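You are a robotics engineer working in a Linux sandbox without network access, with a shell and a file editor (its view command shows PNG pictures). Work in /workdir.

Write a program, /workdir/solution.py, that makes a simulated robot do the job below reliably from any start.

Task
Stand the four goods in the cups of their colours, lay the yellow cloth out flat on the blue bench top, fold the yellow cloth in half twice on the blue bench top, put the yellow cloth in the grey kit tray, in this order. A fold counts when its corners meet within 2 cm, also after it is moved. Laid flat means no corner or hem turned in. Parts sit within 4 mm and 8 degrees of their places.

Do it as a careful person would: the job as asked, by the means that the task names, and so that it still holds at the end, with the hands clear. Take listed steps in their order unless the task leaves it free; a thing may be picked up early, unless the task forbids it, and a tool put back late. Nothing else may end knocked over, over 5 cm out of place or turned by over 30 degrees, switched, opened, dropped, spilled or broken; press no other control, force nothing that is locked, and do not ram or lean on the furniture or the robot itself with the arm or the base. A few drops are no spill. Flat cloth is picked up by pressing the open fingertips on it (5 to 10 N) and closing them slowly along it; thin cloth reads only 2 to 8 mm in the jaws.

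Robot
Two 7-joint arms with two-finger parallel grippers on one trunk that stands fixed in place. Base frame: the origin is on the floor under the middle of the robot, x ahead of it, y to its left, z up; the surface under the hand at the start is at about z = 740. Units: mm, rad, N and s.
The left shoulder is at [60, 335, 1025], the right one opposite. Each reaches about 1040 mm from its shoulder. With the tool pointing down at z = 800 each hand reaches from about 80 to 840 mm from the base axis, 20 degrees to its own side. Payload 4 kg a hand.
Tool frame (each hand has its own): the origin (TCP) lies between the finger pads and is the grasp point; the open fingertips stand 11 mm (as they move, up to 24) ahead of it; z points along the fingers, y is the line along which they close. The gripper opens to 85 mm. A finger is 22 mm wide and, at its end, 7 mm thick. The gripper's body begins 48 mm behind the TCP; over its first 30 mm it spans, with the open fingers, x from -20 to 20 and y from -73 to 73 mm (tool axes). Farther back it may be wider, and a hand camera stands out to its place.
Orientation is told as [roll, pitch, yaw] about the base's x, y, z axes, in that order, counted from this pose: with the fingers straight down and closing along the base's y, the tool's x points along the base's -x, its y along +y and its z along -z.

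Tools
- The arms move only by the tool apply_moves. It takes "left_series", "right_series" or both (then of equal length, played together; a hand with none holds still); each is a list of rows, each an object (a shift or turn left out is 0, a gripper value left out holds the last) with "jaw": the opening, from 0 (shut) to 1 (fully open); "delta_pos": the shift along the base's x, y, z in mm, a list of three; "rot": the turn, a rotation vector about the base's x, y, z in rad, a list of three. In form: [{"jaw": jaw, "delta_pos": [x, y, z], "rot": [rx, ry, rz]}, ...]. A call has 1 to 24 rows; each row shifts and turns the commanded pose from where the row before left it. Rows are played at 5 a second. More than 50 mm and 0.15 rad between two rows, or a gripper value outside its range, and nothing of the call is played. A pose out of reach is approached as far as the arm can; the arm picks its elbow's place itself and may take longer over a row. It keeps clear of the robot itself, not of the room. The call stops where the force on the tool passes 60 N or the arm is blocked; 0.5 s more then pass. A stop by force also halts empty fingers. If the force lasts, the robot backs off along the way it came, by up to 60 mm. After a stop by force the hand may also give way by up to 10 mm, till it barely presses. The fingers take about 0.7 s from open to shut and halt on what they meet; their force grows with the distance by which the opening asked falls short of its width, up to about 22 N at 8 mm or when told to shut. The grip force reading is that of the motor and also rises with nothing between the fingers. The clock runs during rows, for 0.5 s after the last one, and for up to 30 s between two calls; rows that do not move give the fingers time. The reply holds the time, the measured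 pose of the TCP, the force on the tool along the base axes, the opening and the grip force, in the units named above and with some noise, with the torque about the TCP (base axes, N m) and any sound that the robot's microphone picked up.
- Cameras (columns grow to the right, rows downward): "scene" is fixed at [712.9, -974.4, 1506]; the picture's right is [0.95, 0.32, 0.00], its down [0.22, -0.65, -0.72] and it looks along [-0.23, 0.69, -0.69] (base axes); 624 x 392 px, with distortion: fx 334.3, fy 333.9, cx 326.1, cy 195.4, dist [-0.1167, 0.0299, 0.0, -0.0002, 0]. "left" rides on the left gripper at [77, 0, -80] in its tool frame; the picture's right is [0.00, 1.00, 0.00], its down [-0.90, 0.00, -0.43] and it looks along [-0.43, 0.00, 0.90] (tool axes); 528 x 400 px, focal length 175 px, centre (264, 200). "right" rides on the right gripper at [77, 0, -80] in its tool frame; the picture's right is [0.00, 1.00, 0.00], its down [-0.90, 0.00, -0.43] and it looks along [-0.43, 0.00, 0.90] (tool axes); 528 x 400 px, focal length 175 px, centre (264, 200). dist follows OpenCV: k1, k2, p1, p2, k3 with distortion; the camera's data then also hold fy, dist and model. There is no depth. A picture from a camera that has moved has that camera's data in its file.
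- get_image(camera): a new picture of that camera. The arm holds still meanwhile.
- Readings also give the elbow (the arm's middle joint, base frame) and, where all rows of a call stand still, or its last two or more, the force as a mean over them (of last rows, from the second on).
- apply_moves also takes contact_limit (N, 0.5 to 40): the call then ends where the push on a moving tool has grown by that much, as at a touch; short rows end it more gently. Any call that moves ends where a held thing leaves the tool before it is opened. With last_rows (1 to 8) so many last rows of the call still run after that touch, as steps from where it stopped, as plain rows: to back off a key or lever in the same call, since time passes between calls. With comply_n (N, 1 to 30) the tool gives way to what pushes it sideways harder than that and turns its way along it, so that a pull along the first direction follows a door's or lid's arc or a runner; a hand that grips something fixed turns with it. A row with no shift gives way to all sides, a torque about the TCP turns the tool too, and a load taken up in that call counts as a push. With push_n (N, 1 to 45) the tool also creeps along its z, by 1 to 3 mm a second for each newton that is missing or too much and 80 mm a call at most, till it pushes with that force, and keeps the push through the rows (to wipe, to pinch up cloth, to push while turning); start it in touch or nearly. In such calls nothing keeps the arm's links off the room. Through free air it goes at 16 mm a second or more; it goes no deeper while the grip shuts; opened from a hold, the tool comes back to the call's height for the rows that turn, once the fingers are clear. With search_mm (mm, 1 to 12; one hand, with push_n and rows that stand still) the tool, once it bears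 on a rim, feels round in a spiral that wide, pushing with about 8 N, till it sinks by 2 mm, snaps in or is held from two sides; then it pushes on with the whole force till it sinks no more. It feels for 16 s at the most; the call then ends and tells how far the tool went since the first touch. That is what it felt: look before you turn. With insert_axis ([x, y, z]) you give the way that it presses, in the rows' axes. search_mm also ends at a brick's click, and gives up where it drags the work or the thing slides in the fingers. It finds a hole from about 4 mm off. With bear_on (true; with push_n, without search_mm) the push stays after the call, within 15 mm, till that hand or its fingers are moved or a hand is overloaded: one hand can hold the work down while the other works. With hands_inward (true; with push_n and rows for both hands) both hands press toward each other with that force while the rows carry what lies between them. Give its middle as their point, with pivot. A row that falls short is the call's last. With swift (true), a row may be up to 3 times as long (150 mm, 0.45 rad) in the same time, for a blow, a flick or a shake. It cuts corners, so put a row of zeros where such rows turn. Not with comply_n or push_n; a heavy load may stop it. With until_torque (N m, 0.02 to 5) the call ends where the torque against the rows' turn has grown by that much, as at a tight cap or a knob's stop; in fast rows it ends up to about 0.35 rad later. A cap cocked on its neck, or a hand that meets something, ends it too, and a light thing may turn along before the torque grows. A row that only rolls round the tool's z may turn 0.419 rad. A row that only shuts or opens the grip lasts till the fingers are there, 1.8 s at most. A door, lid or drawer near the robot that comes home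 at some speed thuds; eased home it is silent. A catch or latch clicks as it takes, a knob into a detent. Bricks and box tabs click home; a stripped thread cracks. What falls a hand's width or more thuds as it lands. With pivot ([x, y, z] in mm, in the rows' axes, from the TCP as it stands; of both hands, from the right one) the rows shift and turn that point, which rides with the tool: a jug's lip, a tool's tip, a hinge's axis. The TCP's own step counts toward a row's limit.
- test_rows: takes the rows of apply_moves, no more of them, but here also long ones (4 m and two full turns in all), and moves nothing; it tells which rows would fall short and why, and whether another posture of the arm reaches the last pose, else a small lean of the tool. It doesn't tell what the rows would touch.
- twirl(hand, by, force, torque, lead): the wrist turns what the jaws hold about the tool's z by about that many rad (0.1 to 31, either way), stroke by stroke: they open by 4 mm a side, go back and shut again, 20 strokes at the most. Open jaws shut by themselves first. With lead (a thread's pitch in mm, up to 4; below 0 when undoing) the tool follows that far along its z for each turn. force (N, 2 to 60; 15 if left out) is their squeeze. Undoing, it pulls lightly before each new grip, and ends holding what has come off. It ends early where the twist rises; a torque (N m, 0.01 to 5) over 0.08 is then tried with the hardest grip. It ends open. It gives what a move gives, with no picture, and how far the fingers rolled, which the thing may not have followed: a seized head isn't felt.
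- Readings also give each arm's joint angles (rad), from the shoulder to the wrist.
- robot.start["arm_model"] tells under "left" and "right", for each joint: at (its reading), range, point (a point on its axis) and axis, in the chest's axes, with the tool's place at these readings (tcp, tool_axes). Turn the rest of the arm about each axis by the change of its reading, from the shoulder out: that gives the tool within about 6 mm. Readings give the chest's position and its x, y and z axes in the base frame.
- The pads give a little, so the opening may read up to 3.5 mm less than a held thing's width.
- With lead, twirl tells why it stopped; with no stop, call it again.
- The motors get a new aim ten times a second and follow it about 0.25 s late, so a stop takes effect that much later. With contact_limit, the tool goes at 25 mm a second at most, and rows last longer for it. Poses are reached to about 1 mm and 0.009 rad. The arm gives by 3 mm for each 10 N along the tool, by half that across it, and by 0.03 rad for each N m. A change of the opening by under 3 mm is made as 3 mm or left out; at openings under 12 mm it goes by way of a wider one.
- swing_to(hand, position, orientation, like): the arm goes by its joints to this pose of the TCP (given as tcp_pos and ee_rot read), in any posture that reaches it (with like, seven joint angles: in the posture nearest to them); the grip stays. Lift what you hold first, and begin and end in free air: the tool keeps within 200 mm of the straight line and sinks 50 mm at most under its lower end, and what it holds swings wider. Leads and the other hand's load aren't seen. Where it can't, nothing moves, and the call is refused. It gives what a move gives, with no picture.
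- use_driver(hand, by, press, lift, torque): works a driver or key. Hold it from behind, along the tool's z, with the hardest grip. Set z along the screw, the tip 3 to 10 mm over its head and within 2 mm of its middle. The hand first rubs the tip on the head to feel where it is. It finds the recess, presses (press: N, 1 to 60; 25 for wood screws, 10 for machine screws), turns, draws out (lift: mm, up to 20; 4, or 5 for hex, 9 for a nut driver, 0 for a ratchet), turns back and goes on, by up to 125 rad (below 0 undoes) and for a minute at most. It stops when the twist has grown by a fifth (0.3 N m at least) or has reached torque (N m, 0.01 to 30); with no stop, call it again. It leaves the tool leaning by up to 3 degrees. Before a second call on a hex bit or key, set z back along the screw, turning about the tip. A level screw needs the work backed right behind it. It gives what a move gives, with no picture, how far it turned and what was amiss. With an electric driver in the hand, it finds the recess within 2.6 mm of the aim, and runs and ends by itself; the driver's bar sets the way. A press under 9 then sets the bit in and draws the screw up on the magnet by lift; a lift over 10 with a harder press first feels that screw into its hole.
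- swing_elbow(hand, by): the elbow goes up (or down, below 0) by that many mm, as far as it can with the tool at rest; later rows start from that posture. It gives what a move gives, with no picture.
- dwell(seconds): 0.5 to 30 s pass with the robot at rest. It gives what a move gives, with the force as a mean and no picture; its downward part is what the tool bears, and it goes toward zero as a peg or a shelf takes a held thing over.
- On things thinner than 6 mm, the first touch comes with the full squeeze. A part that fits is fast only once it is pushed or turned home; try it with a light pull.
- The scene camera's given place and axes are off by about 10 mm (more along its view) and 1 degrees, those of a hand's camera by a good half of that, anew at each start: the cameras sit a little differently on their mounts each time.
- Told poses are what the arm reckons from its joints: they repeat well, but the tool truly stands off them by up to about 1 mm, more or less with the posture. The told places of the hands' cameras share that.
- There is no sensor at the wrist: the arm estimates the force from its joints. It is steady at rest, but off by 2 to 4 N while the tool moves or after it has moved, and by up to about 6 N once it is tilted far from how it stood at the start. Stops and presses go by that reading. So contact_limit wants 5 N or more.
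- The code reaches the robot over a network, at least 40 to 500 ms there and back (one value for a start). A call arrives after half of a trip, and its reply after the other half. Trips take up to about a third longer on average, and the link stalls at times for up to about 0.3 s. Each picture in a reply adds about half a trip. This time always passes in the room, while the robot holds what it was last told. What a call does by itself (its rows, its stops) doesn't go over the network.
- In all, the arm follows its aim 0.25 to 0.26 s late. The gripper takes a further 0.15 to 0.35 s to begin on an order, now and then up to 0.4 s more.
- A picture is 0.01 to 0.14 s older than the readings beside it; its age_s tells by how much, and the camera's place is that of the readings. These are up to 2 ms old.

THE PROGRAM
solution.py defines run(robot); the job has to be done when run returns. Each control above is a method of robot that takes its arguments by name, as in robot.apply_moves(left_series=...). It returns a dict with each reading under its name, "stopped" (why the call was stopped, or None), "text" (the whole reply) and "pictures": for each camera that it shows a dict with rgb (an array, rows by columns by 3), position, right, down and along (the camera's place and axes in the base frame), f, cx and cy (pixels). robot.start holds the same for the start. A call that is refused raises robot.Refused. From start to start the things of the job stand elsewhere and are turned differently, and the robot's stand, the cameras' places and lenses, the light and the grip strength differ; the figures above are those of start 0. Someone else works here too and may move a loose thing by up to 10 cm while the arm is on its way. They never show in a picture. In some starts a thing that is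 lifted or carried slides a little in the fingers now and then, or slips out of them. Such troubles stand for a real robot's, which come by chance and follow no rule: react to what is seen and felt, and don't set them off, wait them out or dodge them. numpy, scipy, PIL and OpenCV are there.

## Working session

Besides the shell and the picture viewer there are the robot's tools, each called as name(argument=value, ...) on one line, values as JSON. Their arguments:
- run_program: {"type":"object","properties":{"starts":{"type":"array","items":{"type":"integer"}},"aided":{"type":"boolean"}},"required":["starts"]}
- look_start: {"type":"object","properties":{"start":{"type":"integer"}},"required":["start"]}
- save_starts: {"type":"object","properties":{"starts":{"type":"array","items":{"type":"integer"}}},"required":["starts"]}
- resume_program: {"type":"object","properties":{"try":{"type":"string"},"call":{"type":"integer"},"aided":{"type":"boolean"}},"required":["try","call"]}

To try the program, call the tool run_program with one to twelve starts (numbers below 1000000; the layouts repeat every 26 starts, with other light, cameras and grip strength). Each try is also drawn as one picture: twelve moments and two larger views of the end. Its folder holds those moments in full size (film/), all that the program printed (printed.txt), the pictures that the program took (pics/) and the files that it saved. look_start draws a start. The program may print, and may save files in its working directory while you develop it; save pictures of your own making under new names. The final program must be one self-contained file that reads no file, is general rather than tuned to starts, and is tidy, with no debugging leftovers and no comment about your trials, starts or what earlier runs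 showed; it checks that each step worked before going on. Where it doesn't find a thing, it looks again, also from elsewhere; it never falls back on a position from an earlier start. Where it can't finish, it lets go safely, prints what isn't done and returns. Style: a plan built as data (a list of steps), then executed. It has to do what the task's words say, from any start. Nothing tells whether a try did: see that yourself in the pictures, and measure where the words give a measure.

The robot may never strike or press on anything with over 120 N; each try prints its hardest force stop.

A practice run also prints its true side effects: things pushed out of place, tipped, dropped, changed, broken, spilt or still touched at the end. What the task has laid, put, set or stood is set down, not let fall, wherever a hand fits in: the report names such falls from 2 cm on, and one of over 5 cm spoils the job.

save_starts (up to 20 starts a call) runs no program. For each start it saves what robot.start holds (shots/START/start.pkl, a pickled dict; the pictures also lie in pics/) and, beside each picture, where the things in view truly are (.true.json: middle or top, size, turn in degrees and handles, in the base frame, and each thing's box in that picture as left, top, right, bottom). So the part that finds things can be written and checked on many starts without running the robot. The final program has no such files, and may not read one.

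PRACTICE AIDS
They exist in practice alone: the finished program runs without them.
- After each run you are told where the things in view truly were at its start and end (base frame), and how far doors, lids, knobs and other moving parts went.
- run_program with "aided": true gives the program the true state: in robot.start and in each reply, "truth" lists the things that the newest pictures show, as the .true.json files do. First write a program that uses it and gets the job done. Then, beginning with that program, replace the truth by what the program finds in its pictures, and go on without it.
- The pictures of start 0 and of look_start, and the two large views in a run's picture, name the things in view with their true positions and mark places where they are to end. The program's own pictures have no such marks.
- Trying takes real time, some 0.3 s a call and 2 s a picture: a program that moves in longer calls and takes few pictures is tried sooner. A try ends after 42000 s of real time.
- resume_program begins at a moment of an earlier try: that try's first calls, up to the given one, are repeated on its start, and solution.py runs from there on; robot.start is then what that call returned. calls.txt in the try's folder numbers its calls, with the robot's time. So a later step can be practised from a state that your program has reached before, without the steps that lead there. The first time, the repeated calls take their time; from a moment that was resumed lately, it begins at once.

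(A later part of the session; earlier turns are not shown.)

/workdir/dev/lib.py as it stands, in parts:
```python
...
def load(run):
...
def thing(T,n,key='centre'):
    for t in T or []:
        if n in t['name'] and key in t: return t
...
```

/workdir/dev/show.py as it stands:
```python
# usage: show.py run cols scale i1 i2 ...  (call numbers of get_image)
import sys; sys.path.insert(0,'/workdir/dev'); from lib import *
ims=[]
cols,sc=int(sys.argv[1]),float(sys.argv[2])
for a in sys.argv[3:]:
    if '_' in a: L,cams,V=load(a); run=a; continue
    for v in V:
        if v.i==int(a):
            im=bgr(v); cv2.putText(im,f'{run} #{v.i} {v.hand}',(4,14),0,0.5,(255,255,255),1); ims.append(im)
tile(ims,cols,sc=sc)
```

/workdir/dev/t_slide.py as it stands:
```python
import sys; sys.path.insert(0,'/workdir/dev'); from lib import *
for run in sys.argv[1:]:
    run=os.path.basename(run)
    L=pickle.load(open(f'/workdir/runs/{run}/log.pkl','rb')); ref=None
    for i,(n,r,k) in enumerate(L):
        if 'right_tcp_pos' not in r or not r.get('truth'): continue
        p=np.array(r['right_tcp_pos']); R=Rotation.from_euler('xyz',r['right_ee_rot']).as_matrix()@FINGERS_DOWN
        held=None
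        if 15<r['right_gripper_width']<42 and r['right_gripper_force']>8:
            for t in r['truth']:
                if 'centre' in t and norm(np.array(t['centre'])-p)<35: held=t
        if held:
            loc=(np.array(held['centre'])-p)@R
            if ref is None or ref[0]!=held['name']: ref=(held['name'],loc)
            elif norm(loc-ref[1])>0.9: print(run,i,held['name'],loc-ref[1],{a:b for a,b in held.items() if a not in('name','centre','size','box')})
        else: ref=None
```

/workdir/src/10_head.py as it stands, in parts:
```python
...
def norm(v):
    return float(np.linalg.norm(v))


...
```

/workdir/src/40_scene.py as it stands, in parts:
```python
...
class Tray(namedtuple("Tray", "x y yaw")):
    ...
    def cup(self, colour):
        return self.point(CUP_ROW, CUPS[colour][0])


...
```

run_program(starts=[0,1,2,3,7,8,9,10], aided=true)

```text
start 0: the program ran to its end; ended at 486 s after 271 calls; force stops 0; side effects: none; picture: runs/008_start0/film.png
truly, at the start (base frame, mm): teal spray bottle middle [541.0, -56.0, 794.0], turned -56.0 degrees; orange keyboard brush middle [745.0, -133.0, 779.0], turned 116.0 degrees; red air blower middle [387.0, -106.0, 796.0], turned -158.0 degrees; purple swab tube middle [469.0, -104.0, 786.0], turned 141.0 degrees; yellow cloth middle [554.0, 109.0, 761.0], its own corners [[528.0, 75.0, 741.0], [626.0, 55.0, 741.0], [534.0, 49.0, 741.0], [510.0, 249.0, 741.0]], 24% lying open; blue bench top top [555.0, -55.0, 740.0], turned -90.0 degrees; grey kit tray top [429.0, -345.0, 744.0], turned -90.0 degrees; grey kit tray middle [465.0, -345.0, 755.0], turned -90.0 degrees
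truly, at the end (base frame, mm): teal spray bottle middle [609.0, -576.0, 756.0], turned 162.0 degrees; orange keyboard brush middle [556.0, -314.0, 783.0], turned 68.0 degrees; red air blower middle [557.0, -369.0, 800.0], turned -150.0 degrees; purple swab tube middle [557.0, -424.0, 790.0], turned 148.0 degrees; yellow cloth middle [554.0, 109.0, 761.0], its own corners [[528.0, 75.0, 741.0], [626.0, 55.0, 741.0], [534.0, 49.0, 741.0], [510.0, 249.0, 741.0]], 24% lying open; blue bench top top [555.0, -55.0, 740.0], turned -90.0 degrees; grey kit tray top [414.0, -346.0, 744.0], turned -89.0 degrees; red scrap tray middle [535.0, -820.0, 754.0], turned -90.0 degrees; grey kit tray middle [450.0, -345.0, 755.0], turned -89.0 degrees

start 1: the program ran to its end; ended at 738 s after 396 calls; force stops 1, the hardest at 70 N; side effects: none; picture: runs/008_start1/film.png
truly, at the start (base frame, mm): teal spray bottle middle [861.0, -117.0, 794.0], turned 150.0 degrees; orange keyboard brush middle [639.0, -76.0, 779.0], turned 112.0 degrees; red air blower middle [539.0, -30.0, 796.0], turned -55.0 degrees; purple swab tube middle [643.0, -129.0, 786.0], turned 140.0 degrees; yellow cloth middle [659.0, 121.0, 765.0], its own corners [[613.0, 96.0, 741.0], [697.0, 53.0, 741.0], [611.0, 76.0, 775.0], [702.0, 255.0, 743.0]], 23% lying open; blue bench top top [705.0, -5.0, 740.0], turned -90.0 degrees; grey kit tray top [579.0, -295.0, 744.0], turned -90.0 degrees; grey kit tray middle [615.0, -295.0, 755.0], turned -90.0 degrees
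truly, at the end (base frame, mm): teal spray bottle middle [600.0, -133.0, 757.0], turned -179.0 degrees; orange keyboard brush middle [716.0, -277.0, 783.0], turned -31.0 degrees; red air blower middle [714.0, -331.0, 800.0], turned -52.0 degrees; purple swab tube middle [984.0, -57.0, 754.0], turned -179.0 degrees; yellow cloth middle [659.0, 121.0, 765.0], its own corners [[613.0, 96.0, 741.0], [697.0, 53.0, 741.0], [611.0, 76.0, 775.0], [702.0, 255.0, 743.0]], 23% lying open; blue bench top top [705.0, -5.0, 740.0], turned -90.0 degrees; grey kit tray top [573.0, -303.0, 744.0], turned -92.0 degrees; grey kit tray middle [609.0, -304.0, 755.0], turned -92.0 degrees

start 2: the program ran to its end; ended at 179 s after 98 calls; force stops 0; side effects: none; picture: runs/008_start2/film.png
truly, at the start (base frame, mm): teal spray bottle middle [706.0, -3.0, 794.0], turned -160.0 degrees; orange keyboard brush middle [465.0, -101.0, 779.0], turned 68.0 degrees; red air blower middle [715.0, -242.0, 796.0], turned 25.0 degrees; purple swab tube middle [556.0, -35.0, 786.0], turned 19.0 degrees; yellow cloth middle [611.0, 158.0, 766.0], its own corners [[584.0, 125.0, 741.0], [682.0, 102.0, 741.0], [579.0, 91.0, 774.0], [604.0, 272.0, 742.0]], 19% lying open; blue bench top top [605.0, -5.0, 740.0], turned -90.0 degrees; grey kit tray top [479.0, -295.0, 744.0], turned -90.0 degrees; grey kit tray middle [515.0, -295.0, 755.0], turned -90.0 degrees
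truly, at the end (base frame, mm): teal spray bottle middle [706.0, -3.0, 794.0], turned -160.0 degrees; orange keyboard brush middle [671.0, -474.0, 784.0], turned 52.0 degrees; red air blower middle [718.0, -242.0, 796.0], turned 24.0 degrees; purple swab tube middle [561.0, -29.0, 786.0], turned 23.0 degrees; yellow cloth middle [611.0, 158.0, 766.0], its own corners [[584.0, 125.0, 741.0], [682.0, 102.0, 741.0], [579.0, 91.0, 774.0], [604.0, 272.0, 742.0]], 19% lying open; blue bench top top [605.0, -5.0, 740.0], turned -90.0 degrees; grey kit tray top [525.0, -486.0, 744.0], turned -97.0 degrees; grey kit tray middle [561.0, -490.0, 755.0], turned -97.0 degrees

start 3: the program ran to its end; ended at 894 s after 569 calls; force stops 1, the hardest at 65 N; side effects: none; picture: runs/008_start3/film.png
truly, at the start (base frame, mm): teal spray bottle middle [714.0, -79.0, 794.0], turned 163.0 degrees; orange keyboard brush middle [592.0, -41.0, 779.0], turned 65.0 degrees; red air blower middle [823.0, -162.0, 796.0], turned 114.0 degrees; purple swab tube middle [428.0, -155.0, 786.0], turned -10.0 degrees; yellow cloth middle [603.0, 101.0, 760.0], its own corners [[558.0, 76.0, 741.0], [634.0, 20.0, 741.0], [564.0, 50.0, 765.0], [645.0, 255.0, 742.0]], 24% lying open; blue bench top top [655.0, -55.0, 740.0], turned -90.0 degrees; grey kit tray top [529.0, -345.0, 744.0], turned -90.0 degrees; grey kit tray middle [565.0, -345.0, 755.0], turned -90.0 degrees
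truly, at the end (base frame, mm): teal spray bottle middle [672.0, -267.0, 798.0], turned -14.0 degrees; orange keyboard brush middle [671.0, -316.0, 783.0], turned 30.0 degrees; red air blower middle [670.0, -370.0, 800.0], turned 139.0 degrees; purple swab tube middle [672.0, -426.0, 790.0], turned -45.0 degrees; yellow cloth middle [603.0, 101.0, 760.0], its own corners [[558.0, 76.0, 741.0], [634.0, 20.0, 741.0], [564.0, 50.0, 765.0], [645.0, 255.0, 742.0]], 24% lying open; blue bench top top [655.0, -55.0, 740.0], turned -90.0 degrees; grey kit tray top [529.0, -345.0, 744.0], turned -90.0 degrees; grey kit tray middle [565.0, -345.0, 755.0], turned -90.0 degrees

start 7: the program ran to its end; ended at 899 s after 558 calls; force stops 0; side effects: none; picture: runs/008_start7/film.png
truly, at the start (base frame, mm): teal spray bottle middle [861.0, -47.0, 794.0], turned 50.0 degrees; orange keyboard brush middle [562.0, 117.0, 779.0], turned 131.0 degrees; red air blower middle [713.0, 16.0, 796.0], turned 170.0 degrees; purple swab tube middle [619.0, 79.0, 786.0], turned -39.0 degrees; yellow cloth middle [659.0, 336.0, 764.0], its own corners [[606.0, 317.0, 741.0], [676.0, 259.0, 741.0], [599.0, 291.0, 755.0], [711.0, 452.0, 741.0]], 19% lying open; blue bench top top [705.0, 95.0, 740.0], turned -90.0 degrees; grey kit tray top [579.0, -195.0, 744.0], turned -90.0 degrees; grey kit tray middle [615.0, -195.0, 755.0], turned -90.0 degrees
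truly, at the end (base frame, mm): teal spray bottle middle [711.0, -110.0, 798.0], turned -42.0 degrees; orange keyboard brush middle [713.0, -158.0, 783.0], turned 81.0 degrees; red air blower middle [715.0, -213.0, 800.0], turned 34.0 degrees; purple swab tube middle [716.0, -269.0, 790.0], turned -81.0 degrees; yellow cloth middle [659.0, 336.0, 764.0], its own corners [[606.0, 317.0, 741.0], [676.0, 259.0, 741.0], [599.0, 291.0, 755.0], [711.0, 452.0, 741.0]], 19% lying open; blue bench top top [705.0, 95.0, 740.0], turned -90.0 degrees; grey kit tray top [572.0, -191.0, 744.0], turned -89.0 degrees; grey kit tray middle [608.0, -190.0, 755.0], turned -89.0 degrees

start 8: the program ran to its end; ended at 696 s after 354 calls; force stops 0; side effects: none; picture: runs/008_start8/film.png
truly, at the start (base frame, mm): teal spray bottle middle [716.0, -56.0, 794.0], turned 64.0 degrees; orange keyboard brush middle [436.0, -91.0, 779.0], turned 45.0 degrees; red air blower middle [586.0, -94.0, 796.0], turned 13.0 degrees; purple swab tube middle [507.0, -74.0, 786.0], turned -93.0 degrees; yellow cloth middle [658.0, 193.0, 761.0], its own corners [[617.0, 186.0, 741.0], [704.0, 122.0, 741.0], [680.0, 87.0, 785.0], [694.0, 327.0, 742.0]], 22% lying open; blue bench top top [655.0, -5.0, 740.0], turned -90.0 degrees; grey kit tray top [529.0, -295.0, 744.0], turned -90.0 degrees; grey kit tray middle [565.0, -295.0, 755.0], turned -90.0 degrees
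truly, at the end (base frame, mm): teal spray bottle middle [689.0, -213.0, 798.0], turned -70.0 degrees; orange keyboard brush middle [691.0, -264.0, 783.0], turned -43.0 degrees; red air blower middle [693.0, -317.0, 800.0], turned -60.0 degrees; purple swab tube middle [843.0, -364.0, 754.0], turned -179.0 degrees; yellow cloth middle [658.0, 193.0, 761.0], its own corners [[617.0, 186.0, 741.0], [704.0, 122.0, 741.0], [680.0, 87.0, 785.0], [694.0, 327.0, 742.0]], 22% lying open; blue bench top top [655.0, -5.0, 740.0], turned -90.0 degrees; grey kit tray top [550.0, -299.0, 744.0], turned -87.0 degrees; grey kit tray middle [586.0, -297.0, 755.0], turned -87.0 degrees

start 9: the program ran to its end; ended at 504 s after 247 calls; force stops 0; side effects: none; picture: runs/008_start9/film.png
truly, at the start (base frame, mm): teal spray bottle middle [551.0, -169.0, 794.0], turned -104.0 degrees; orange keyboard brush middle [537.0, -71.0, 779.0], turned 157.0 degrees; red air blower middle [753.0, -196.0, 796.0], turned 167.0 degrees; purple swab tube middle [441.0, -121.0, 786.0], turned 91.0 degrees; yellow cloth middle [497.0, 89.0, 765.0], its own corners [[461.0, 82.0, 741.0], [534.0, 7.0, 741.0], [455.0, 29.0, 787.0], [540.0, 208.0, 750.0]], 19% lying open; blue bench top top [555.0, -55.0, 740.0], turned -90.0 degrees; grey kit tray top [429.0, -345.0, 744.0], turned -90.0 degrees; grey kit tray middle [465.0, -345.0, 755.0], turned -90.0 degrees
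truly, at the end (base frame, mm): teal spray bottle middle [703.0, -107.0, 757.0], turned -149.0 degrees; orange keyboard brush middle [551.0, -206.0, 769.0], turned -119.0 degrees; red air blower middle [567.0, -362.0, 800.0], turned 30.0 degrees; purple swab tube middle [565.0, -419.0, 790.0], turned 54.0 degrees; yellow cloth middle [497.0, 89.0, 765.0], its own corners [[461.0, 82.0, 741.0], [534.0, 7.0, 741.0], [455.0, 29.0, 787.0], [540.0, 208.0, 750.0]], 19% lying open; blue bench top top [555.0, -55.0, 740.0], turned -90.0 degrees; grey kit tray top [424.0, -336.0, 744.0], turned -90.0 degrees; grey kit tray middle [460.0, -336.0, 755.0], turned -90.0 degrees

start 10: the program ran to its end; ended at 701 s after 512 calls; force stops 0; side effects: none; picture: runs/008_start10/film.png
truly, at the start (base frame, mm): teal spray bottle middle [559.0, -45.0, 794.0], turned -119.0 degrees; orange keyboard brush middle [581.0, -260.0, 779.0], turned -64.0 degrees; red air blower middle [701.0, -128.0, 796.0], turned -79.0 degrees; purple swab tube middle [526.0, -177.0, 786.0], turned 121.0 degrees; yellow cloth middle [436.0, 216.0, 761.0], its own corners [[386.0, 187.0, 741.0], [467.0, 135.0, 741.0], [378.0, 168.0, 741.0], [481.0, 339.0, 741.0]], 22% lying open; blue bench top top [505.0, -5.0, 740.0], turned -90.0 degrees; grey kit tray top [362.0, -72.0, 744.0], turned -174.0 degrees; grey kit tray middle [366.0, -108.0, 755.0], turned -174.0 degrees
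truly, at the end (base frame, mm): teal spray bottle middle [456.0, -205.0, 798.0], turned -86.0 degrees; orange keyboard brush middle [408.0, -211.0, 783.0], turned -52.0 degrees; red air blower middle [352.0, -216.0, 800.0], turned 11.0 degrees; purple swab tube middle [298.0, -221.0, 790.0], turned 117.0 degrees; yellow cloth middle [436.0, 216.0, 761.0], its own corners [[386.0, 187.0, 741.0], [467.0, 135.0, 741.0], [378.0, 168.0, 741.0], [481.0, 339.0, 741.0]], 22% lying open; blue bench top top [505.0, -5.0, 740.0], turned -90.0 degrees; grey kit tray top [362.0, -72.0, 744.0], turned -174.0 degrees; grey kit tray middle [366.0, -108.0, 755.0], turned -174.0 degrees
```

```bash
cd /workdir && cat > dev/sum.sh <<'EOF'
#!/bin/bash
# usage: sum.sh NNN [pattern]
for d in $(ls -d /workdir/runs/$1_* | sort -V); do echo "=== $(basename $d)"; grep -E "${2:-^##|Error|heard|wall}" $d/dbg.txt | grep -v "Done: find" | cut -c1-${3:-170}; done
EOF
chmod +x dev/sum.sh; dev/sum.sh 008 "^##|Error|heard|wall|gap|searched"
```

```text
=== 008_start0
    gap 0.13 [ 0.3 -0.1  0.2]
    gap -0.48 [0.1 0.1 2.2]
    gap -0.04 [ 0.5 -0.2  1.2]
## The keyboard brush needs another try: right hand out of reach, approached as far as the arm can.
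    gap -0.27 [2.4 0.3 0.7]
## The keyboard brush needs another try: right hand out of reach, approached as far as the arm can.
## The keyboard brush needs another try: the cups are not where they were.
    gap -5.40 [ 1.8  0.4 -0.5]
184 t341.2 mv4  r[609, -584, 845] w46.2 F[2, 0, 0] e-629  heard: thud
## Stopped: not in its cup: keyboard brush, spray bottle.
## Not done: stand the four goods in their cups
wall 525 cpu 21
=== 008_start1
    gap -0.15 [0.8 0.9 0.4]
    gap -0.05 [-0.1  0.7  0.4]
    gap -0.36 [-0.8  0.1  0.8]
    gap -0.08 [-0.2  1.   2. ]
    gap 19.82 [1.4 0.1 0.6]
    searched -0.10 7, 1.756]
## The keyboard brush needs another try: stopped in row 9 (right hand): the held thing left the tool; the commanded pose is now the measured one.
    gap 3.10 [-0.8  0.6  1.9]
    gap -1.00 [ 0.  -0.2  5.2]
## The keyboard brush needs another try: stopped in row 8 (right hand): the force on the tool passed its limit at 70 N (the readings are from after the stop); the command
## The keyboard brush needs another try: right hand out of reach, approached as far as the arm can.
    gap -5.37 [ 1.  -1.5 -0.3]
353 t666.5 mv4  r[660, -127, 846] w47.2 F[1, -2, 0] e-358  heard: thud
    gap -4.60 [ 2.9 -0.3  0.3]
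## Stopped: not in its cup: keyboard brush.
## Not done: stand the four goods in their cups
wall 809 cpu 18
=== 008_start2
    gap -0.32 [-0.3 -1.2  1.3]
    gap 39.37 [-3.1 -0.6  1.6]
    searched 39.30 right_gripper_width: 27.6
## The swab tube needs another try: it does not go into its cup.
## The swab tube needs another try: the cups are not where they were.
## Stopped: right hand out of reach, approached as far as the arm can.
## Not done: stand the four goods in their cups
wall 226 cpu 9
=== 008_start3
    gap 1.76 [0.3 0.3 0.4]
    gap 0.13 [0.5 1.9 0.4]
    gap -1.07 [ 4.6 -0.8  1.8]
## The air blower needs another try: stopped in row 12 (right hand): the held thing left the tool; the commanded pose is now the measured one.
    gap 1.62 [2.5 1.  2.6]
    gap -1.10 [3.1 0.7 1.6]
## The keyboard brush needs another try: stopped in row 7 (right hand): the force on the tool passed its limit at 65 N (the readings are from after the stop); the command
## Stopped: not in its cup: keyboard brush.
## Not done: stand the four goods in their cups
wall 927 cpu 19
=== 008_start7
    gap 0.28 [1.5 0.1 0.7]
    gap -0.13 [1.9 0.2 1.5]
## The spray bottle needs another try: the cups are not where they were.
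    gap 0.18 [-0.8 -1.6  2. ]
    gap 0.17 [-1.5 -2.   1.9]
    gap 19.78 [1.6 0.  1.3]
    searched 0.21 852, 0.972]
## The keyboard brush needs another try: right hand out of reach, approached as far as the arm can.
## The keyboard brush needs another try: right hand out of reach, approached as far as the arm can.
## The keyboard brush needs another try: right hand out of reach, approached as far as the arm can.
## The keyboard brush needs another try: right hand out of reach, approached as far as the arm can.
## Stopped: not in its cup: keyboard brush.
## Not done: stand the four goods in their cups
wall 943 cpu 19
=== 008_start8
    gap 0.36 [0.9 0.7 0.5]
## The swab tube needs another try: stopped in row 6 (right hand): the held thing left the tool; the commanded pose is now the measured one.
    gap 0.05 [0.2 0.9 1.4]
## The air blower needs another try: the cups are not where they were.
    gap 19.97 [-1.2  0.   2.1]
    searched 20.09 ]
## The air blower needs another try: it does not go into its cup.
    gap 19.83 [-0.2 -0.2 -0.8]
    searched 20.30 , 0.11]
## The air blower needs another try: it does not go into its cup.
    gap 20.17 [ 1.6  0.2 -0.2]
    searched 17.30 , 0.21]
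## The air blower needs another try: it does not go into its cup.
    gap -0.14 [0.2 1.1 1.7]
    gap 1.92 [ 2.  -0.1  1.2]
## Stopped: not in its cup: swab tube.
## Not done: stand the four goods in their cups
wall 820 cpu 23
=== 008_start9
    gap -0.06 [ 0.5 -1.   0.2]
    gap 20.03 [ 0.1 -1.5  0.6]
    searched 0.00 904, 1.257]
    gap -0.34 [0.  0.2 1.9]
    gap 0.14 [ 2.  -0.7 -0.4]
    gap -5.27 [ 0.5 -1.7  1. ]
## The keyboard brush needs another try: the cups are not where they were.
    gap -5.27 [-3.  -2.8  1.4]
246 t503.1 mv8  l[400, 304, 1080] w85.1 F[3, 3, 0] e338 r[396, -324, 1020] w85.1 F[1, -1, -1] e-325  heard: thud
## Stopped: not in its cup: keyboard brush, spray bottle.
## Not done: stand the four goods in their cups
wall 589 cpu 18
=== 008_start10
    gap -0.43 [0.2 1.1 1.1]
    gap -0.29 [-1.3  0.9 -0.7]
    gap -0.47 [ 0.4 -0.3 -0.4]
    gap 0.54 [-0.7  0.8  0.3]
## Stopped: not in its cup: keyboard brush.
## Not done: stand the four goods in their cups
wall 765 cpu 16
```

```bash
cd /workdir && grep -n -B4 -A3 "check" runs/008_start10/dbg.txt | head -60 | cut -c1-200; echo; sed -n 14,75p runs/008_start2/dbg.txt | cut -c1-200
```

```text
98-66 t100.0 mv4  r[355, -216, 899] w50.0 F[1, 3, -1] e-497 
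99-67 t103.2 mv13  r[381, -142, 896] w84.8 F[0, 1, -2] e-339 
100-68 get_image {'camera': 'right'}
101-    tray [ 366.23 -107.57   -1.46] [ 366.51 -107.39   -1.46]
102:    check {'teal', 'red', 'purple'}
103-69 t105.2 mv6  r[360, -146, 895] w84.8 F[2, 0, -3] e-346 
104-70 get_image {'camera': 'right'}
105-    tray [ 366.15 -107.76   -1.46] [ 366.23 -107.57   -1.46]
106:    check {'red', 'purple', 'teal'}
107-71 t107.7 mv8  r[405, -148, 895] w84.8 F[0, 2, -2] e-328 
108-72 get_image {'camera': 'right'}
109-    tray [ 366.35 -107.53   -1.46] [ 366.15 -107.76   -1.46]
110:    check {'red', 'purple', 'teal'}
111-73 t111.2 mv13  l[400, 340, 1080] w85.1 F[0, 1, 0] e332 r[342, -280, 1020] w84.8 F[2, 0, -1] e-411 
112-74 get_image {'camera': 'right'}
113-75 t113.8 mv8  l[400, 340, 1080] w85.1 F[0, 1, 0] e333 r[593, -279, 1019] w84.8 F[-1, 0, -1] e-437 
--
134-96 get_image {'camera': 'left'}
135-97 t142.3 mv10  r[380, -143, 895] w84.8 F[-1, 1, 0] e-343 
136-98 get_image {'camera': 'right'}
137-    tray [ 366.49 -107.78   -1.46] [ 366.35 -107.53   -1.46]
138:    check {'teal', 'red', 'purple'}
139-99 t145.4 mv11  l[399, 340, 1080] w85.1 F[0, 1, 0] e330 r[343, -281, 1020] w84.8 F[1, 1, -2] e-423 
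140-100 get_image {'camera': 'right'}
141-101 t148.0 mv8  l[400, 340, 1080] w85.1 F[0, 1, 0] e329 r[594, -278, 1020] w84.8 F[0, 0, -1] e-440 
--
162-122 get_image {'camera': 'left'}
163-123 t176.4 mv10  r[381, -143, 895] w84.8 F[2, 1, -3] e-348 
164-124 get_image {'camera': 'right'}
165-    tray [ 366.24 -107.45   -1.46] [ 366.49 -107.78   -1.46]
166:    check {'teal', 'red', 'purple'}
167-125 t179.4 mv11  l[400, 340, 1081] w85.1 F[1, 1, 0] e325 r[343, -281, 1021] w84.8 F[1, 2, -2] e-428 
168-126 get_image {'camera': 'right'}
169-127 t181.9 mv8  l[400, 340, 1080] w85.1 F[1, 1, 0] e326 r[593, -278, 1019] w84.8 F[0, 1, -3] e-440 
--
190-148 get_image {'camera': 'left'}
191-149 t211.8 mv10  r[380, -142, 895] w84.8 F[1, 1, 0] e-345 
192-150 get_image {'camera': 'right'}
193-    tray [ 366.5  -107.28   -1.46] [ 366.24 -107.45   -1.46]
194:    check {'teal', 'red', 'purple'}
195-151 t215.0 mv11  l[400, 340, 1080] w85.1 F[1, 1, 1] e322 r[343, -280, 1021] w84.8 F[1, 2, -2] e-439 
196-152 get_image {'camera': 'right'}
197-153 t217.6 mv8  l[400, 340, 1080] w85.1 F[0, 1, 1] e323 r[592, -278, 1019] w84.8 F[1, 1, -1] e-443 
--
218-174 get_image {'camera': 'left'}
219-175 t246.2 mv10  r[380, -142, 895] w84.8 F[0, 1, -3] e-348 
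220-176 get_image {'camera': 'right'}
221-    tray [ 366.49 -107.42   -1.46] [ 366.5  -107.28   -1.46]
222:    check {'teal', 'red', 'purple'}
223-177 t249.2 mv11  l[400, 341, 1080] w85.1 F[0, 1, 0] e318 r[343, -280, 1021] w84.8 F[1, 1, -2] e-434 
224-178 get_image {'camera': 'right'}
225-179 t252.4 mv8  l[400, 340, 1080] w85.1 F[0, 1, 0] e318 r[592, -279, 1021] w84.8 F[-1, 1, 0] e-440 
--
246-200 get_image {'camera': 'left'}
247-201 t282.1 mv10  r[380, -142, 894] w84.8 F[0, 0, -1] e-345 
248-202 get_image {'camera': 'right'}
249-    tray [ 366.38 -107.54   -1.46] [ 366.49 -107.42   -1.46]
250:    check {'teal', 'red', 'purple'}
251-203 t285.2 mv11  l[400, 340, 1080] w85.1 F[-1, 1, 0] e320 r[342, -281, 1021] w84.8 F[0, 0, -2] e-438 
252-204 get_image {'camera': 'right'}

13 t16.1 mv14  l[400, 341, 1081] w85.1 F[0, 0, 1] e333 
    plan orange [462.79 -99.72 740.  ] [0. 0. 1.] True 3.91 [462.79 -99.72 790.  ] [ 0.  0. -1.] -0.92 -1.33
14 t20.8 mv18  r[462, -99, 897] w46.5 F[1, -1, 1] e-312 
15 get_image {'camera': 'right'}
    seen [ 464.79 -102.98  740.  ] 9.92 0.01
16 t23.0 mv7  r[464, -103, 790] w46.5 F[1, 0, 2] e-285 
17 get_image {'camera': 'right'}
    seen [463.77 -99.91 740.  ] 100.00 0.08
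18 t24.3 mv3  r[464, -100, 791] w46.5 F[0, 0, 0] e-286 
19 t26.3 mv4  r[465, -100, 791] w23.9 F[0, 0, 0] e-286 
    held [464.16 -99.62 740.  ] 23.90
    carry 784.00 [464.16 -99.62] [ 556.87 -280.27] 13.40
20 t29.5 mv13  r[557, -282, 834] w23.2 F[-1, 1, 2] e-393 
21 get_image {'camera': 'right'}
    tray [ 514.68 -293.98    0.  ] [ 514.09 -294.01    0.  ]
22 t31.5 mv6  r[621, -265, 829] w23.2 F[0, -1, 0] e-379 
23 t32.7 mv3  r[620, -265, 829] w23.2 F[0, -1, 0] e-379 
24 t35.1 mv8 {'contact_limit': 6.0} r[621, -265, 794] w23.2 F[0, -1, 1] e-379 stopped in row 8 (right hand): the force on the tool changed by as much as was asked; the commanded pose now lies on the r
    gap -0.32 [-0.3 -1.2  1.3]
25 t36.9 mv4  r[621, -265, 794] w32.0 F[0, -1, 1] e-379 
26 t38.2 mv4  r[621, -266, 898] w32.0 F[0, -1, -1] e-381 
    plan purple [554.14 -32.82 740.  ] [0. 0. 1.] True 5.60 [554.14 -32.82 794.  ] [ 0.  0. -1.] -0.90 -1.52
27 t41.1 mv9  r[554, -32, 896] w51.3 F[1, 0, 0] e-257 
28 get_image {'camera': 'right'}
    seen [554.27 -33.76 740.  ] 65.55 0.00
29 t43.3 mv7  r[554, -35, 794] w51.3 F[0, 0, 1] e-245 
30 get_image {'camera': 'right'}
    seen [554.05 -33.3  740.  ] 225.51 0.01
31 t44.6 mv3  r[554, -33, 794] w51.3 F[-2, 0, 2] e-244 
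32 t46.7 mv4  r[554, -33, 794] w29.7 F[0, -1, 3] e-244 
    held [554.31 -33.09 740.  ] 29.70
    carry 784.00 [554.38 -33.04] [ 555.93 -378.27] 13.20
33 t51.0 mv18  r[556, -379, 838] w27.6 F[0, 0, 2] e-434 
34 get_image {'camera': 'right'}
    tray [ 514.58 -293.57    0.  ] [ 514.68 -293.98    0.  ]
35 t53.0 mv6  r[621, -374, 838] w27.6 F[-7, -1, 11] e-428 
36 t54.1 mv3  r[621, -374, 838] w27.6 F[-9, 0, 18] e-429 
37 t55.2 mv9 {'contact_limit': 6.0} r[621, -374, 838] w27.6 F[-3, -1, 2] e-429 stopped in row 2 (right hand): the force on the tool changed by as much as was asked; the commanded pose now lies on the 
    gap 39.37 [-3.1 -0.6  1.6]
38 t72.3 mv3 {'push_n': 6.0, 'search_mm': 5.0, 'insert_axis': [0.0, 0.0, -1.0]} r[618, -380, 838] w27.6 F[3, -1, 6] e-433 
    searched 39.30 right_gripper_width: 27.6
right_gripper_force: 26.9
right_joint angles: [-0.323, 0.829, -0.426, 1.375, 0.367, 1.002, 1.443]
right_elbow: [351.1, -433.0, 1311.0]
right joints allow a turn about the tool's z of: [5.411, -2.094]
the right tool went since the first touch: [-2.9, -5.2, 0.0]
chest position: [-0.1, 0.1, 1024.7]
chest axes: [[1.0, 0.0, 0.0001], [0.0, 1.0, -0.0001], [-0.0001, 0.0001, 1.0]]
39 t73.1 mv1  r[620, -374, 838] w27.6 F[-2, -2, 8] e-429 
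## The swab tube needs another try: it does not go into its cup.
40 t78.3 mv23  r[554, -32, 833] w27.6 F[-7, -6, 30] e-249 
41 t79.5 mv9 {'contact_limit': 6.0} r[555, -31, 829] w27.1 F[0, 0, 0] e-248 stopped in row 3 (right hand): the force on the tool changed by as much as was asked; the commanded pose now lies on the row
42 t80.6 mv8 {'contact_limit': 6.0} r[555, -31, 825] w27.1 F[0, 0, 1] e-248 stopped in row 3 (right hand): the force on the tool changed by as much as was asked; the commanded pose now lies on the row
43 t81.7 mv8 {'contact_limit': 6.0} r[555, -31, 825] w27.1 F[0, 0, 2] e-248 stopped in row 2 (right hand): the force on the tool changed by as much as was asked; the commanded pose now lies on the row
44 t83.5 mv4  r[555, -31, 826] w51.5 F[0, 0, 2] e-248 
45 t84.6 mv3  r[555, -32, 896] w51.3 F[1, -1, -1] e-255 
46 t87.0 mv9  r[555, -291, 1000] w85.1 F[-2, -1, 0] e-428 
47 get_image {'camera': 'right'}
    tray None [ 514.58 -293.57    0.  ]
    tray [ 561.03 -301.3     0.14] [ 559.58 -302.57    0.15]
48 t89.8 mv7  r[598, -306, 895] w85.1 F[0, 0, 2] e-456 
49 get_image {'camera': 'right'}
```

```bash
cd /workdir && A=""; for s in 10 3 7 9; do i=$(grep -B3 -m1 "check" runs/008_start$s/dbg.txt | grep get_image | tail -1 | cut -d' ' -f1); j=$(grep -B3 -m2 "check" runs/008_start$s/dbg.txt | grep get_image | tail -1 | cut -d' ' -f1); A="$A 008_start$s $i $j"; done; echo $A; python3 dev/show.py 4 0.85 $A
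```

```text
008_start10 68 70 008_start3 68 70 008_start7 56 58 008_start9 68 70
```

View /workdir/view/a.png

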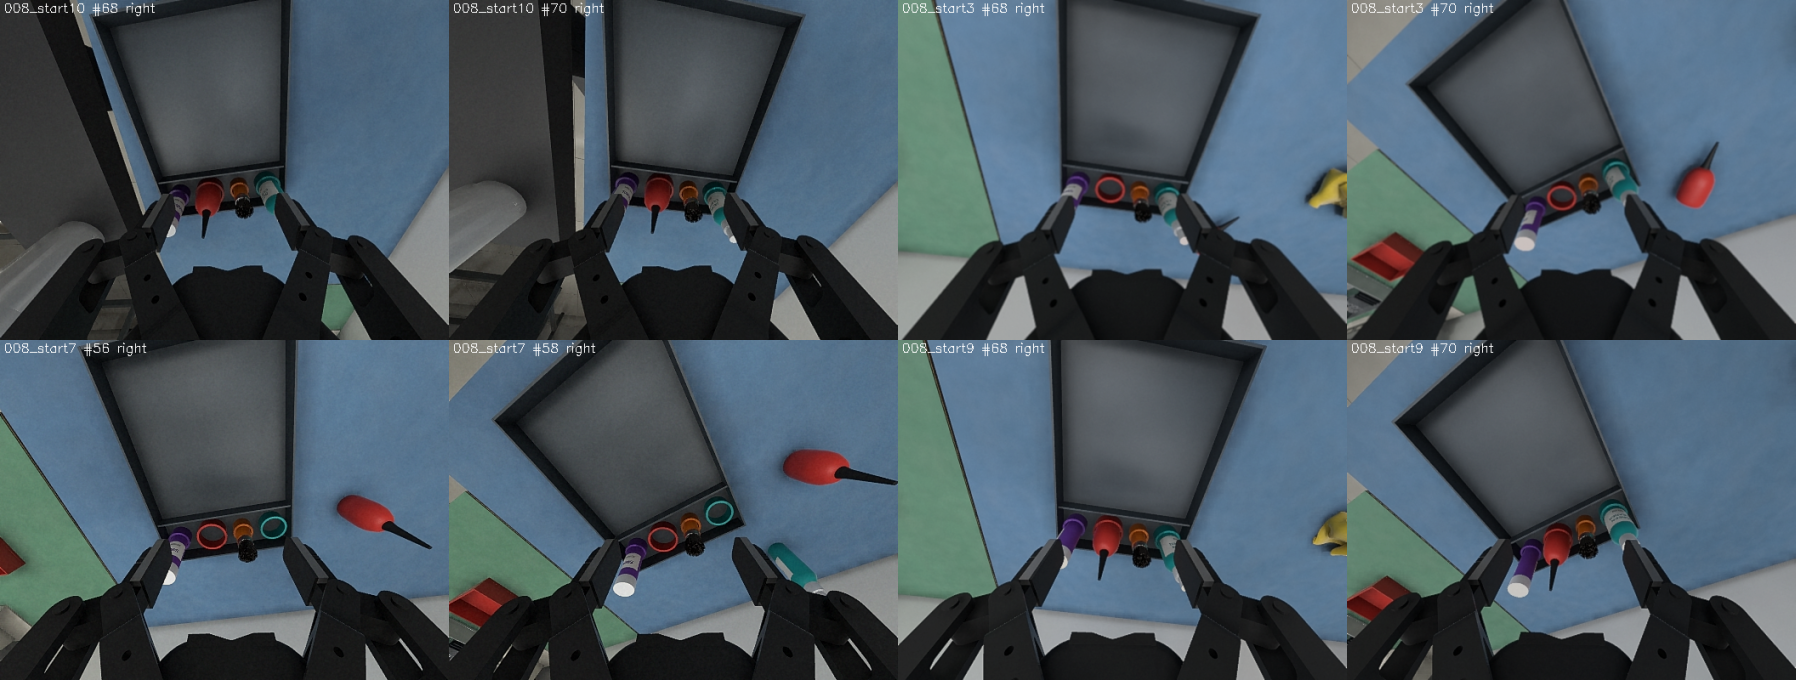

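```bash
cd /workdir && grep -n -B14 -A4 -m1 "spray bottle needs" runs/008_start7/dbg.txt | cut -c1-190; echo; grep -n -B3 -A45 -m1 "swab tube needs" runs/008_start8/dbg.txt | grep -v get_image | cut -c1-190; echo; grep -n -B16 -m1 "gap 20" runs/008_start9/dbg.txt | cut -c1-190;  python3 dev/t_slide.py runs/008_* | awk '{ if (0) print; }' ; python3 dev/t_slide.py runs/008_* | python3 -c "
import sys,re
for l in sys.stdin:
    v=[float(x) for x in re.search(r'\[(.*?)\]',l).group(1).split()]
    if max(map(abs,v))>2.5: print(l.strip()[:150])" | head -30
```

```text
58-41 get_image {'camera': 'right'}
59-    seen [862.16 -48.24 740.  ] 168.26 0.00
60-42 t69.7 mv7  r[862, -49, 897] w57.7 F[1, -2, 2] e-282 
61-43 get_image {'camera': 'right'}
62-    seen [861.33 -48.07 740.  ] 74.93 0.00
63-44 t71.9 mv6  r[862, -48, 802] w57.7 F[1, -1, 2] e-291 
64-45 get_image {'camera': 'right'}
65-    seen [861.29 -48.27 740.  ] 69.54 0.01
66-46 t74.2 mv4  r[862, -48, 802] w32.5 F[1, -2, 2] e-290 
67-    held [861.62 -47.74 740.  ] 32.50
68-    carry 784.00 [861.67 -47.79] [ 786.11 -115.13] 13.14
69-47 t76.9 mv10  r[777, -115, 847] w32.5 F[2, 1, 0] e-346 
70-48 get_image {'camera': 'right'}
71-    tray None [ 615.11 -196.2    -0.  ]
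72:## The spray bottle needs another try: the cups are not where they were.
73-49 t80.9 mv15  r[863, -49, 828] w32.5 F[1, -2, 2] e-289 
74-50 t82.9 mv7 {'contact_limit': 6.0} r[863, -48, 802] w32.5 F[1, -2, 7] e-291 
75-51 t85.4 mv4  r[863, -48, 802] w56.8 F[2, -1, 2] e-291 
76-52 t86.9 mv4  r[861, -48, 892] w56.8 F[0, -2, 2] e-285 

47-    tray [ 565.4  -295.87    0.  ] [ 565.84 -295.55    0.  ]
48-34 t57.0 mv6  r[672, -377, 832] w0.0 F[0, 1, 1] e-461 stopped in row 6 (right hand): the held thing left the tool; the commanded pose is now the measured one
49:## The swab tube needs another try: stopped in row 6 (right hand): the held thing left the tool; the commanded pose is now the measured one.
50-35 t59.1 mv4  r[672, -377, 831] w50.8 F[0, 2, 0] e-461 
51-36 t60.3 mv3  r[671, -377, 896] w50.8 F[1, 1, 0] e-453 
52-37 t63.4 mv12  r[606, -292, 1000] w84.8 F[1, 1, -1] e-440 
54-    tray [ 565.11 -295.51    0.  ] [ 565.4  -295.87    0.  ]
55-39 t65.8 mv6  r[602, -285, 896] w84.8 F[-1, 1, 0] e-465 
57-    tray [ 565.54 -295.29    0.  ] [ 565.11 -295.51    0.  ]
58-    check set()
59-41 t68.0 mv6  r[610, -262, 895] w84.8 F[1, 0, -1] e-438 
61-    tray [ 565.47 -295.6     0.  ] [ 565.54 -295.29    0.  ]
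62-    check set()
63-43 t73.0 mv20  r[610, -296, 895] w84.8 F[1, 2, -2] e-357 
64-44 t77.7 mv20  r[610, -329, 895] w84.8 F[0, 1, 0] e-273 
66-    tray [ 564.76 -295.38    0.  ] [ 565.47 -295.6     0.  ]
67-    check set()
68-46 t83.2 mv20  l[400, 339, 1080] w85.2 F[0, 2, 0] e333 r[549, -304, 968] w84.8 F[2, -1, -1] e-358 
69-47 t87.7 mv19  l[400, 339, 1080] w85.2 F[1, 1, -1] e333 r[491, -281, 1019] w84.8 F[0, 0, -1] e-427 
71-49 t90.3 mv7  l[400, 340, 1080] w85.2 F[1, 0, 0] e333 r[713, -281, 1020] w84.8 F[-1, 0, 1] e-348 
73-51 t93.3 mv9  l[400, 340, 1081] w85.2 F[1, 2, 0] e333 r[487, -57, 1020] w84.8 F[-1, 0, 1] e-319 
75-53 t95.5 mv6  l[400, 339, 1080] w85.2 F[1, 1, 0] e333 r[654, -83, 1020] w84.8 F[1, 1, -2] e-256 
77-55 t98.8 mv11  l[491, 243, 1019] w85.2 F[0, 1, 0] e314 r[399, -399, 1080] w84.8 F[0, 1, -1] e-377 
79-57 t101.2 mv7  l[701, 246, 1020] w85.2 F[2, 0, -1] e295 r[400, -400, 1080] w84.8 F[0, 1, 1] e-380 
81-59 t104.2 mv9  l[400, 339, 1080] w85.2 F[0, 1, 0] e334 r[535, -300, 900] w84.8 F[0, 0, 1] e-444 
83-61 t106.7 mv7  l[401, 339, 1080] w85.2 F[1, 1, 1] e334 r[753, -302, 900] w84.8 F[0, 0, 0] e-364 
85-63 t109.6 mv9  l[400, 341, 1080] w85.2 F[2, 1, 0] e333 r[532, -55, 900] w84.8 F[0, 0, 0] e-305 
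87-    plan teal [715.71 -56.6  740.  ] [0. 0. 1.] True 2.10 [715.71 -56.6  802.  ] [-0.08  0.64 -0.76] -1.45 -3.86
88-65 t114.1 mv14  r[700, -38, 894] w58.0 F[1, 0, 0] e-194 
90-    seen [715.98 -57.17 740.  ] 96.07 0.00
91-67 t116.4 mv7  r[716, -57, 898] w58.0 F[1, -1, 0] e-377 
93-    seen [715.64 -56.96 740.  ] 60.92 0.00
94-69 t118.5 mv6  r[716, -58, 801] w58.0 F[0, 0, 0] e-387 

36-27 t52.4 mv8  r[440, -121, 896] w51.4 F[0, 0, 0] e-352 
37-28 get_image {'camera': 'right'}
38-    seen [ 440.37 -121.74  740.  ] 51.52 0.00
39-29 t55.4 mv7  r[440, -121, 794] w51.4 F[0, 0, 1] e-323 
40-30 get_image {'camera': 'right'}
41-    seen [ 440.28 -121.09  740.  ] 188.58 0.00
42-31 t58.5 mv4  r[441, -121, 795] w30.0 F[0, 0, 3] e-323 
43-    held [ 440.85 -120.66  740.  ] 30.00
44-    carry 784.00 [ 440.71 -120.77] [ 505.46 -422.07] 13.36
45-32 t62.9 mv17  r[506, -424, 838] w30.0 F[0, 0, 1] e-491 
46-33 get_image {'camera': 'right'}
47-    tray [ 464.93 -345.79   -0.  ] [ 464.49 -345.18   -0.  ]
48-34 t65.7 mv6  r[571, -426, 833] w30.0 F[-1, 0, 0] e-488 
49-35 t67.3 mv3  r[571, -428, 834] w29.6 F[-1, 0, 0] e-489 
50-36 t69.3 mv8 {'contact_limit': 6.0} r[571, -428, 819] w29.6 F[0, -2, 1] e-491 stopped in row 5 (right hand): the force on the tool changed by as much as was asked; the commanded pose now 
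51-37 t70.7 mv6 {'contact_limit': 6.0} r[571, -428, 819] w29.6 F[0, -2, 1] e-490 stopped in row 2 (right hand): the force on the tool changed by as much as was asked; the commanded pose now 
52:    gap 20.03 [ 0.1 -1.5  0.6]
```

```bash
cd /workdir && cat > dev/t_hover.py <<'EOF'
import sys; sys.path.insert(0,'/workdir/dev'); from lib import *
for run in sys.argv[1:]:
    run=os.path.basename(run)
    L=pickle.load(open(f'/workdir/runs/{run}/log.pkl','rb')); n=0
    for i,(nm,r,k) in enumerate(L):
        if k.get('contact_limit') and not L[i-1][2].get('contact_limit') and L[i-3][0]=='get_image' and n<4:
            n+=1
            p0=np.array(L[i-4][1]['right_tcp_pos']); out=[]
            for j in (i-2,i-1,i):
                d=np.sum([x['delta_pos'] for x in L[j][2]['right_series']],0); p=np.array(L[j][1]['right_tcp_pos'])
                out.append(((p-p0-d)[:2])); p0=p
            T=L[i-1][1]['truth']; g=min([t for t in T if 'centre' in t and 'tilt' in t and 'tray' not in t['name']],key=lambda t:norm(np.array(t['centre'])-p0))
            tr=thing(T,'kit tray'); c=g['name'].split()[0]
            print(run,i,c,*out,'| true off',np.array(g['centre'][:2])-Tray(*tr['centre'][:2],np.radians(tr['yaw']+90)).cup(c),'z',p0[2])
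EOF
python3 dev/t_hover.py runs/008_*; python3 dev/show.py 3 1 008_start7 48 008_start8 33 38 40 42 45
```

```text
008_start0 23 purple [0.57 0.33] [-0.33 -0.17] [0.6 0.4] | true off [0.  0.1] z 799.3
008_start0 35 teal [ 0.42 -0.5 ] [0.12 0.2 ] [0.  0.2] | true off [0.  1.1] z 810.4
008_start0 47 red [0.   0.52] [ 0.2  -0.28] [-0.6  0.6] | true off [ 1.  -0.9] z 794.2
008_start0 71 orange [ 0.16 -0.03] [ 0.26 -0.03] [-0.4  0.6] | true off [0.  0.1] z 796.4
008_start1 24 orange [-0.57  0.5 ] [-0.07  0.  ] [ 0.5 -0.4] | true off [ 0.  -0.9] z 794.3
008_start1 36 purple [0.25 0.87] [ 0.15 -0.43] [-0.4  0.2] | true off [ 1.  -1.9] z 798.9
008_start1 50 teal [0.33 0.15] [0.33 0.35] [-0.1 -1.1] | true off [0.  0.1] z 805.9
008_start1 64 red [ 0.41 -0.04] [-0.39  0.06] [0.5 0.6] | true off [ 0.  -1.9] z 794.1
008_start10 24 orange [-0.44 -0.1 ] [ 0.76 -0.7 ] [0.  0.2] | true off [ 1.18 -0.6 ] z 793.6
008_start10 38 purple [-0.72 -0.1 ] [ 0.28 -0.3 ] [0.2 0.3] | true off [ 0.58 -0.1 ] z 798.5
008_start10 50 teal [0.15 0.02] [0.25 0.02] [-0.3 -0.6] | true off [1.45 1.17] z 810.2
008_start10 64 red [0.04 0.3 ] [ 0.14 -0.2 ] [ 0.2 -0.6] | true off [-1.11  1.94] z 795.2
008_start2 24 orange [-0.2   0.68] [-0.4   0.78] [ 0.4 -0.3] | true off [1.  0.1] z 794.4
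008_start2 37 purple [0.09 0.33] [0.49 0.33] [0.1 0. ] | true off [-51.26  -9.44] z 837.9
008_start3 24 orange [0.09 0.16] [0.09 0.26] [0.7 0. ] | true off [ 1.  -0.9] z 795.9
008_start3 36 purple [-0.02  0.3 ] [0.08 0.4 ] [ 0.4 -0.5] | true off [1.  0.1] z 798.2
008_start3 51 teal [-0.67 -0.09] [0.53 0.11] [-0.1 -0.4] | true off [1.  0.1] z 804.8
008_start3 124 red [ 0.47 -0.11] [ 0.37 -0.11] [-0.6 -0.5] | true off [ 0.  -0.9] z 793.2
008_start7 23 orange [0.17 0.13] [0.07 0.13] [ 0.2 -0.1] | true off [ 0.  -0.9] z 794.0
008_start7 37 purple [-0.51  0.54] [0.19 0.04] [0.3 0. ] | true off [0.  0.1] z 797.6
008_start7 92 teal [ 0.71 -0.23] [ 0.01 -0.33] [0.9 0.3] | true off [ 0.  -0.9] z 806.1
008_start7 106 red [0.55 0.57] [-0.55 -0.43] [0.1 0.5] | true off [ 0.  -1.9] z 794.9
008_start8 24 orange [-0.6   0.63] [ 0.1  -0.07] [0.1 0.3] | true off [ 0.  -0.9] z 794.1
008_start8 76 teal [-0.31 -0.13] [-0.11  0.17] [0.6 0.3] | true off [ 0.  -0.9] z 806.0
008_start8 91 red [0.66 0.05] [ 0.24 -0.05] [-0.4  0.7] | true off [-84.  224.1] z 790.3
008_start8 131 red [-0.19  0.57] [-0.09 -0.63] [0.  0.8] | true off [-10.4   -2.75] z 814.2
008_start9 24 orange [-0.07  0.1 ] [0.93 0.  ] [-0.6  0.1] | true off [ 1.  -0.9] z 793.6
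008_start9 36 purple [0.14 1.43] [-0.26 -0.87] [0.3 0. ] | true off [ 0.  -1.9] z 819.1
008_start9 50 teal [0.36 0.32] [0.26 0.32] [-0.4  0.3] | true off [0.  0.1] z 809.9
008_start9 64 red [-0.42 -0.2 ] [-0.32 -0.3 ] [ 0.8 -0.4] | true off [ 0.  -0.9] z 794.0
```

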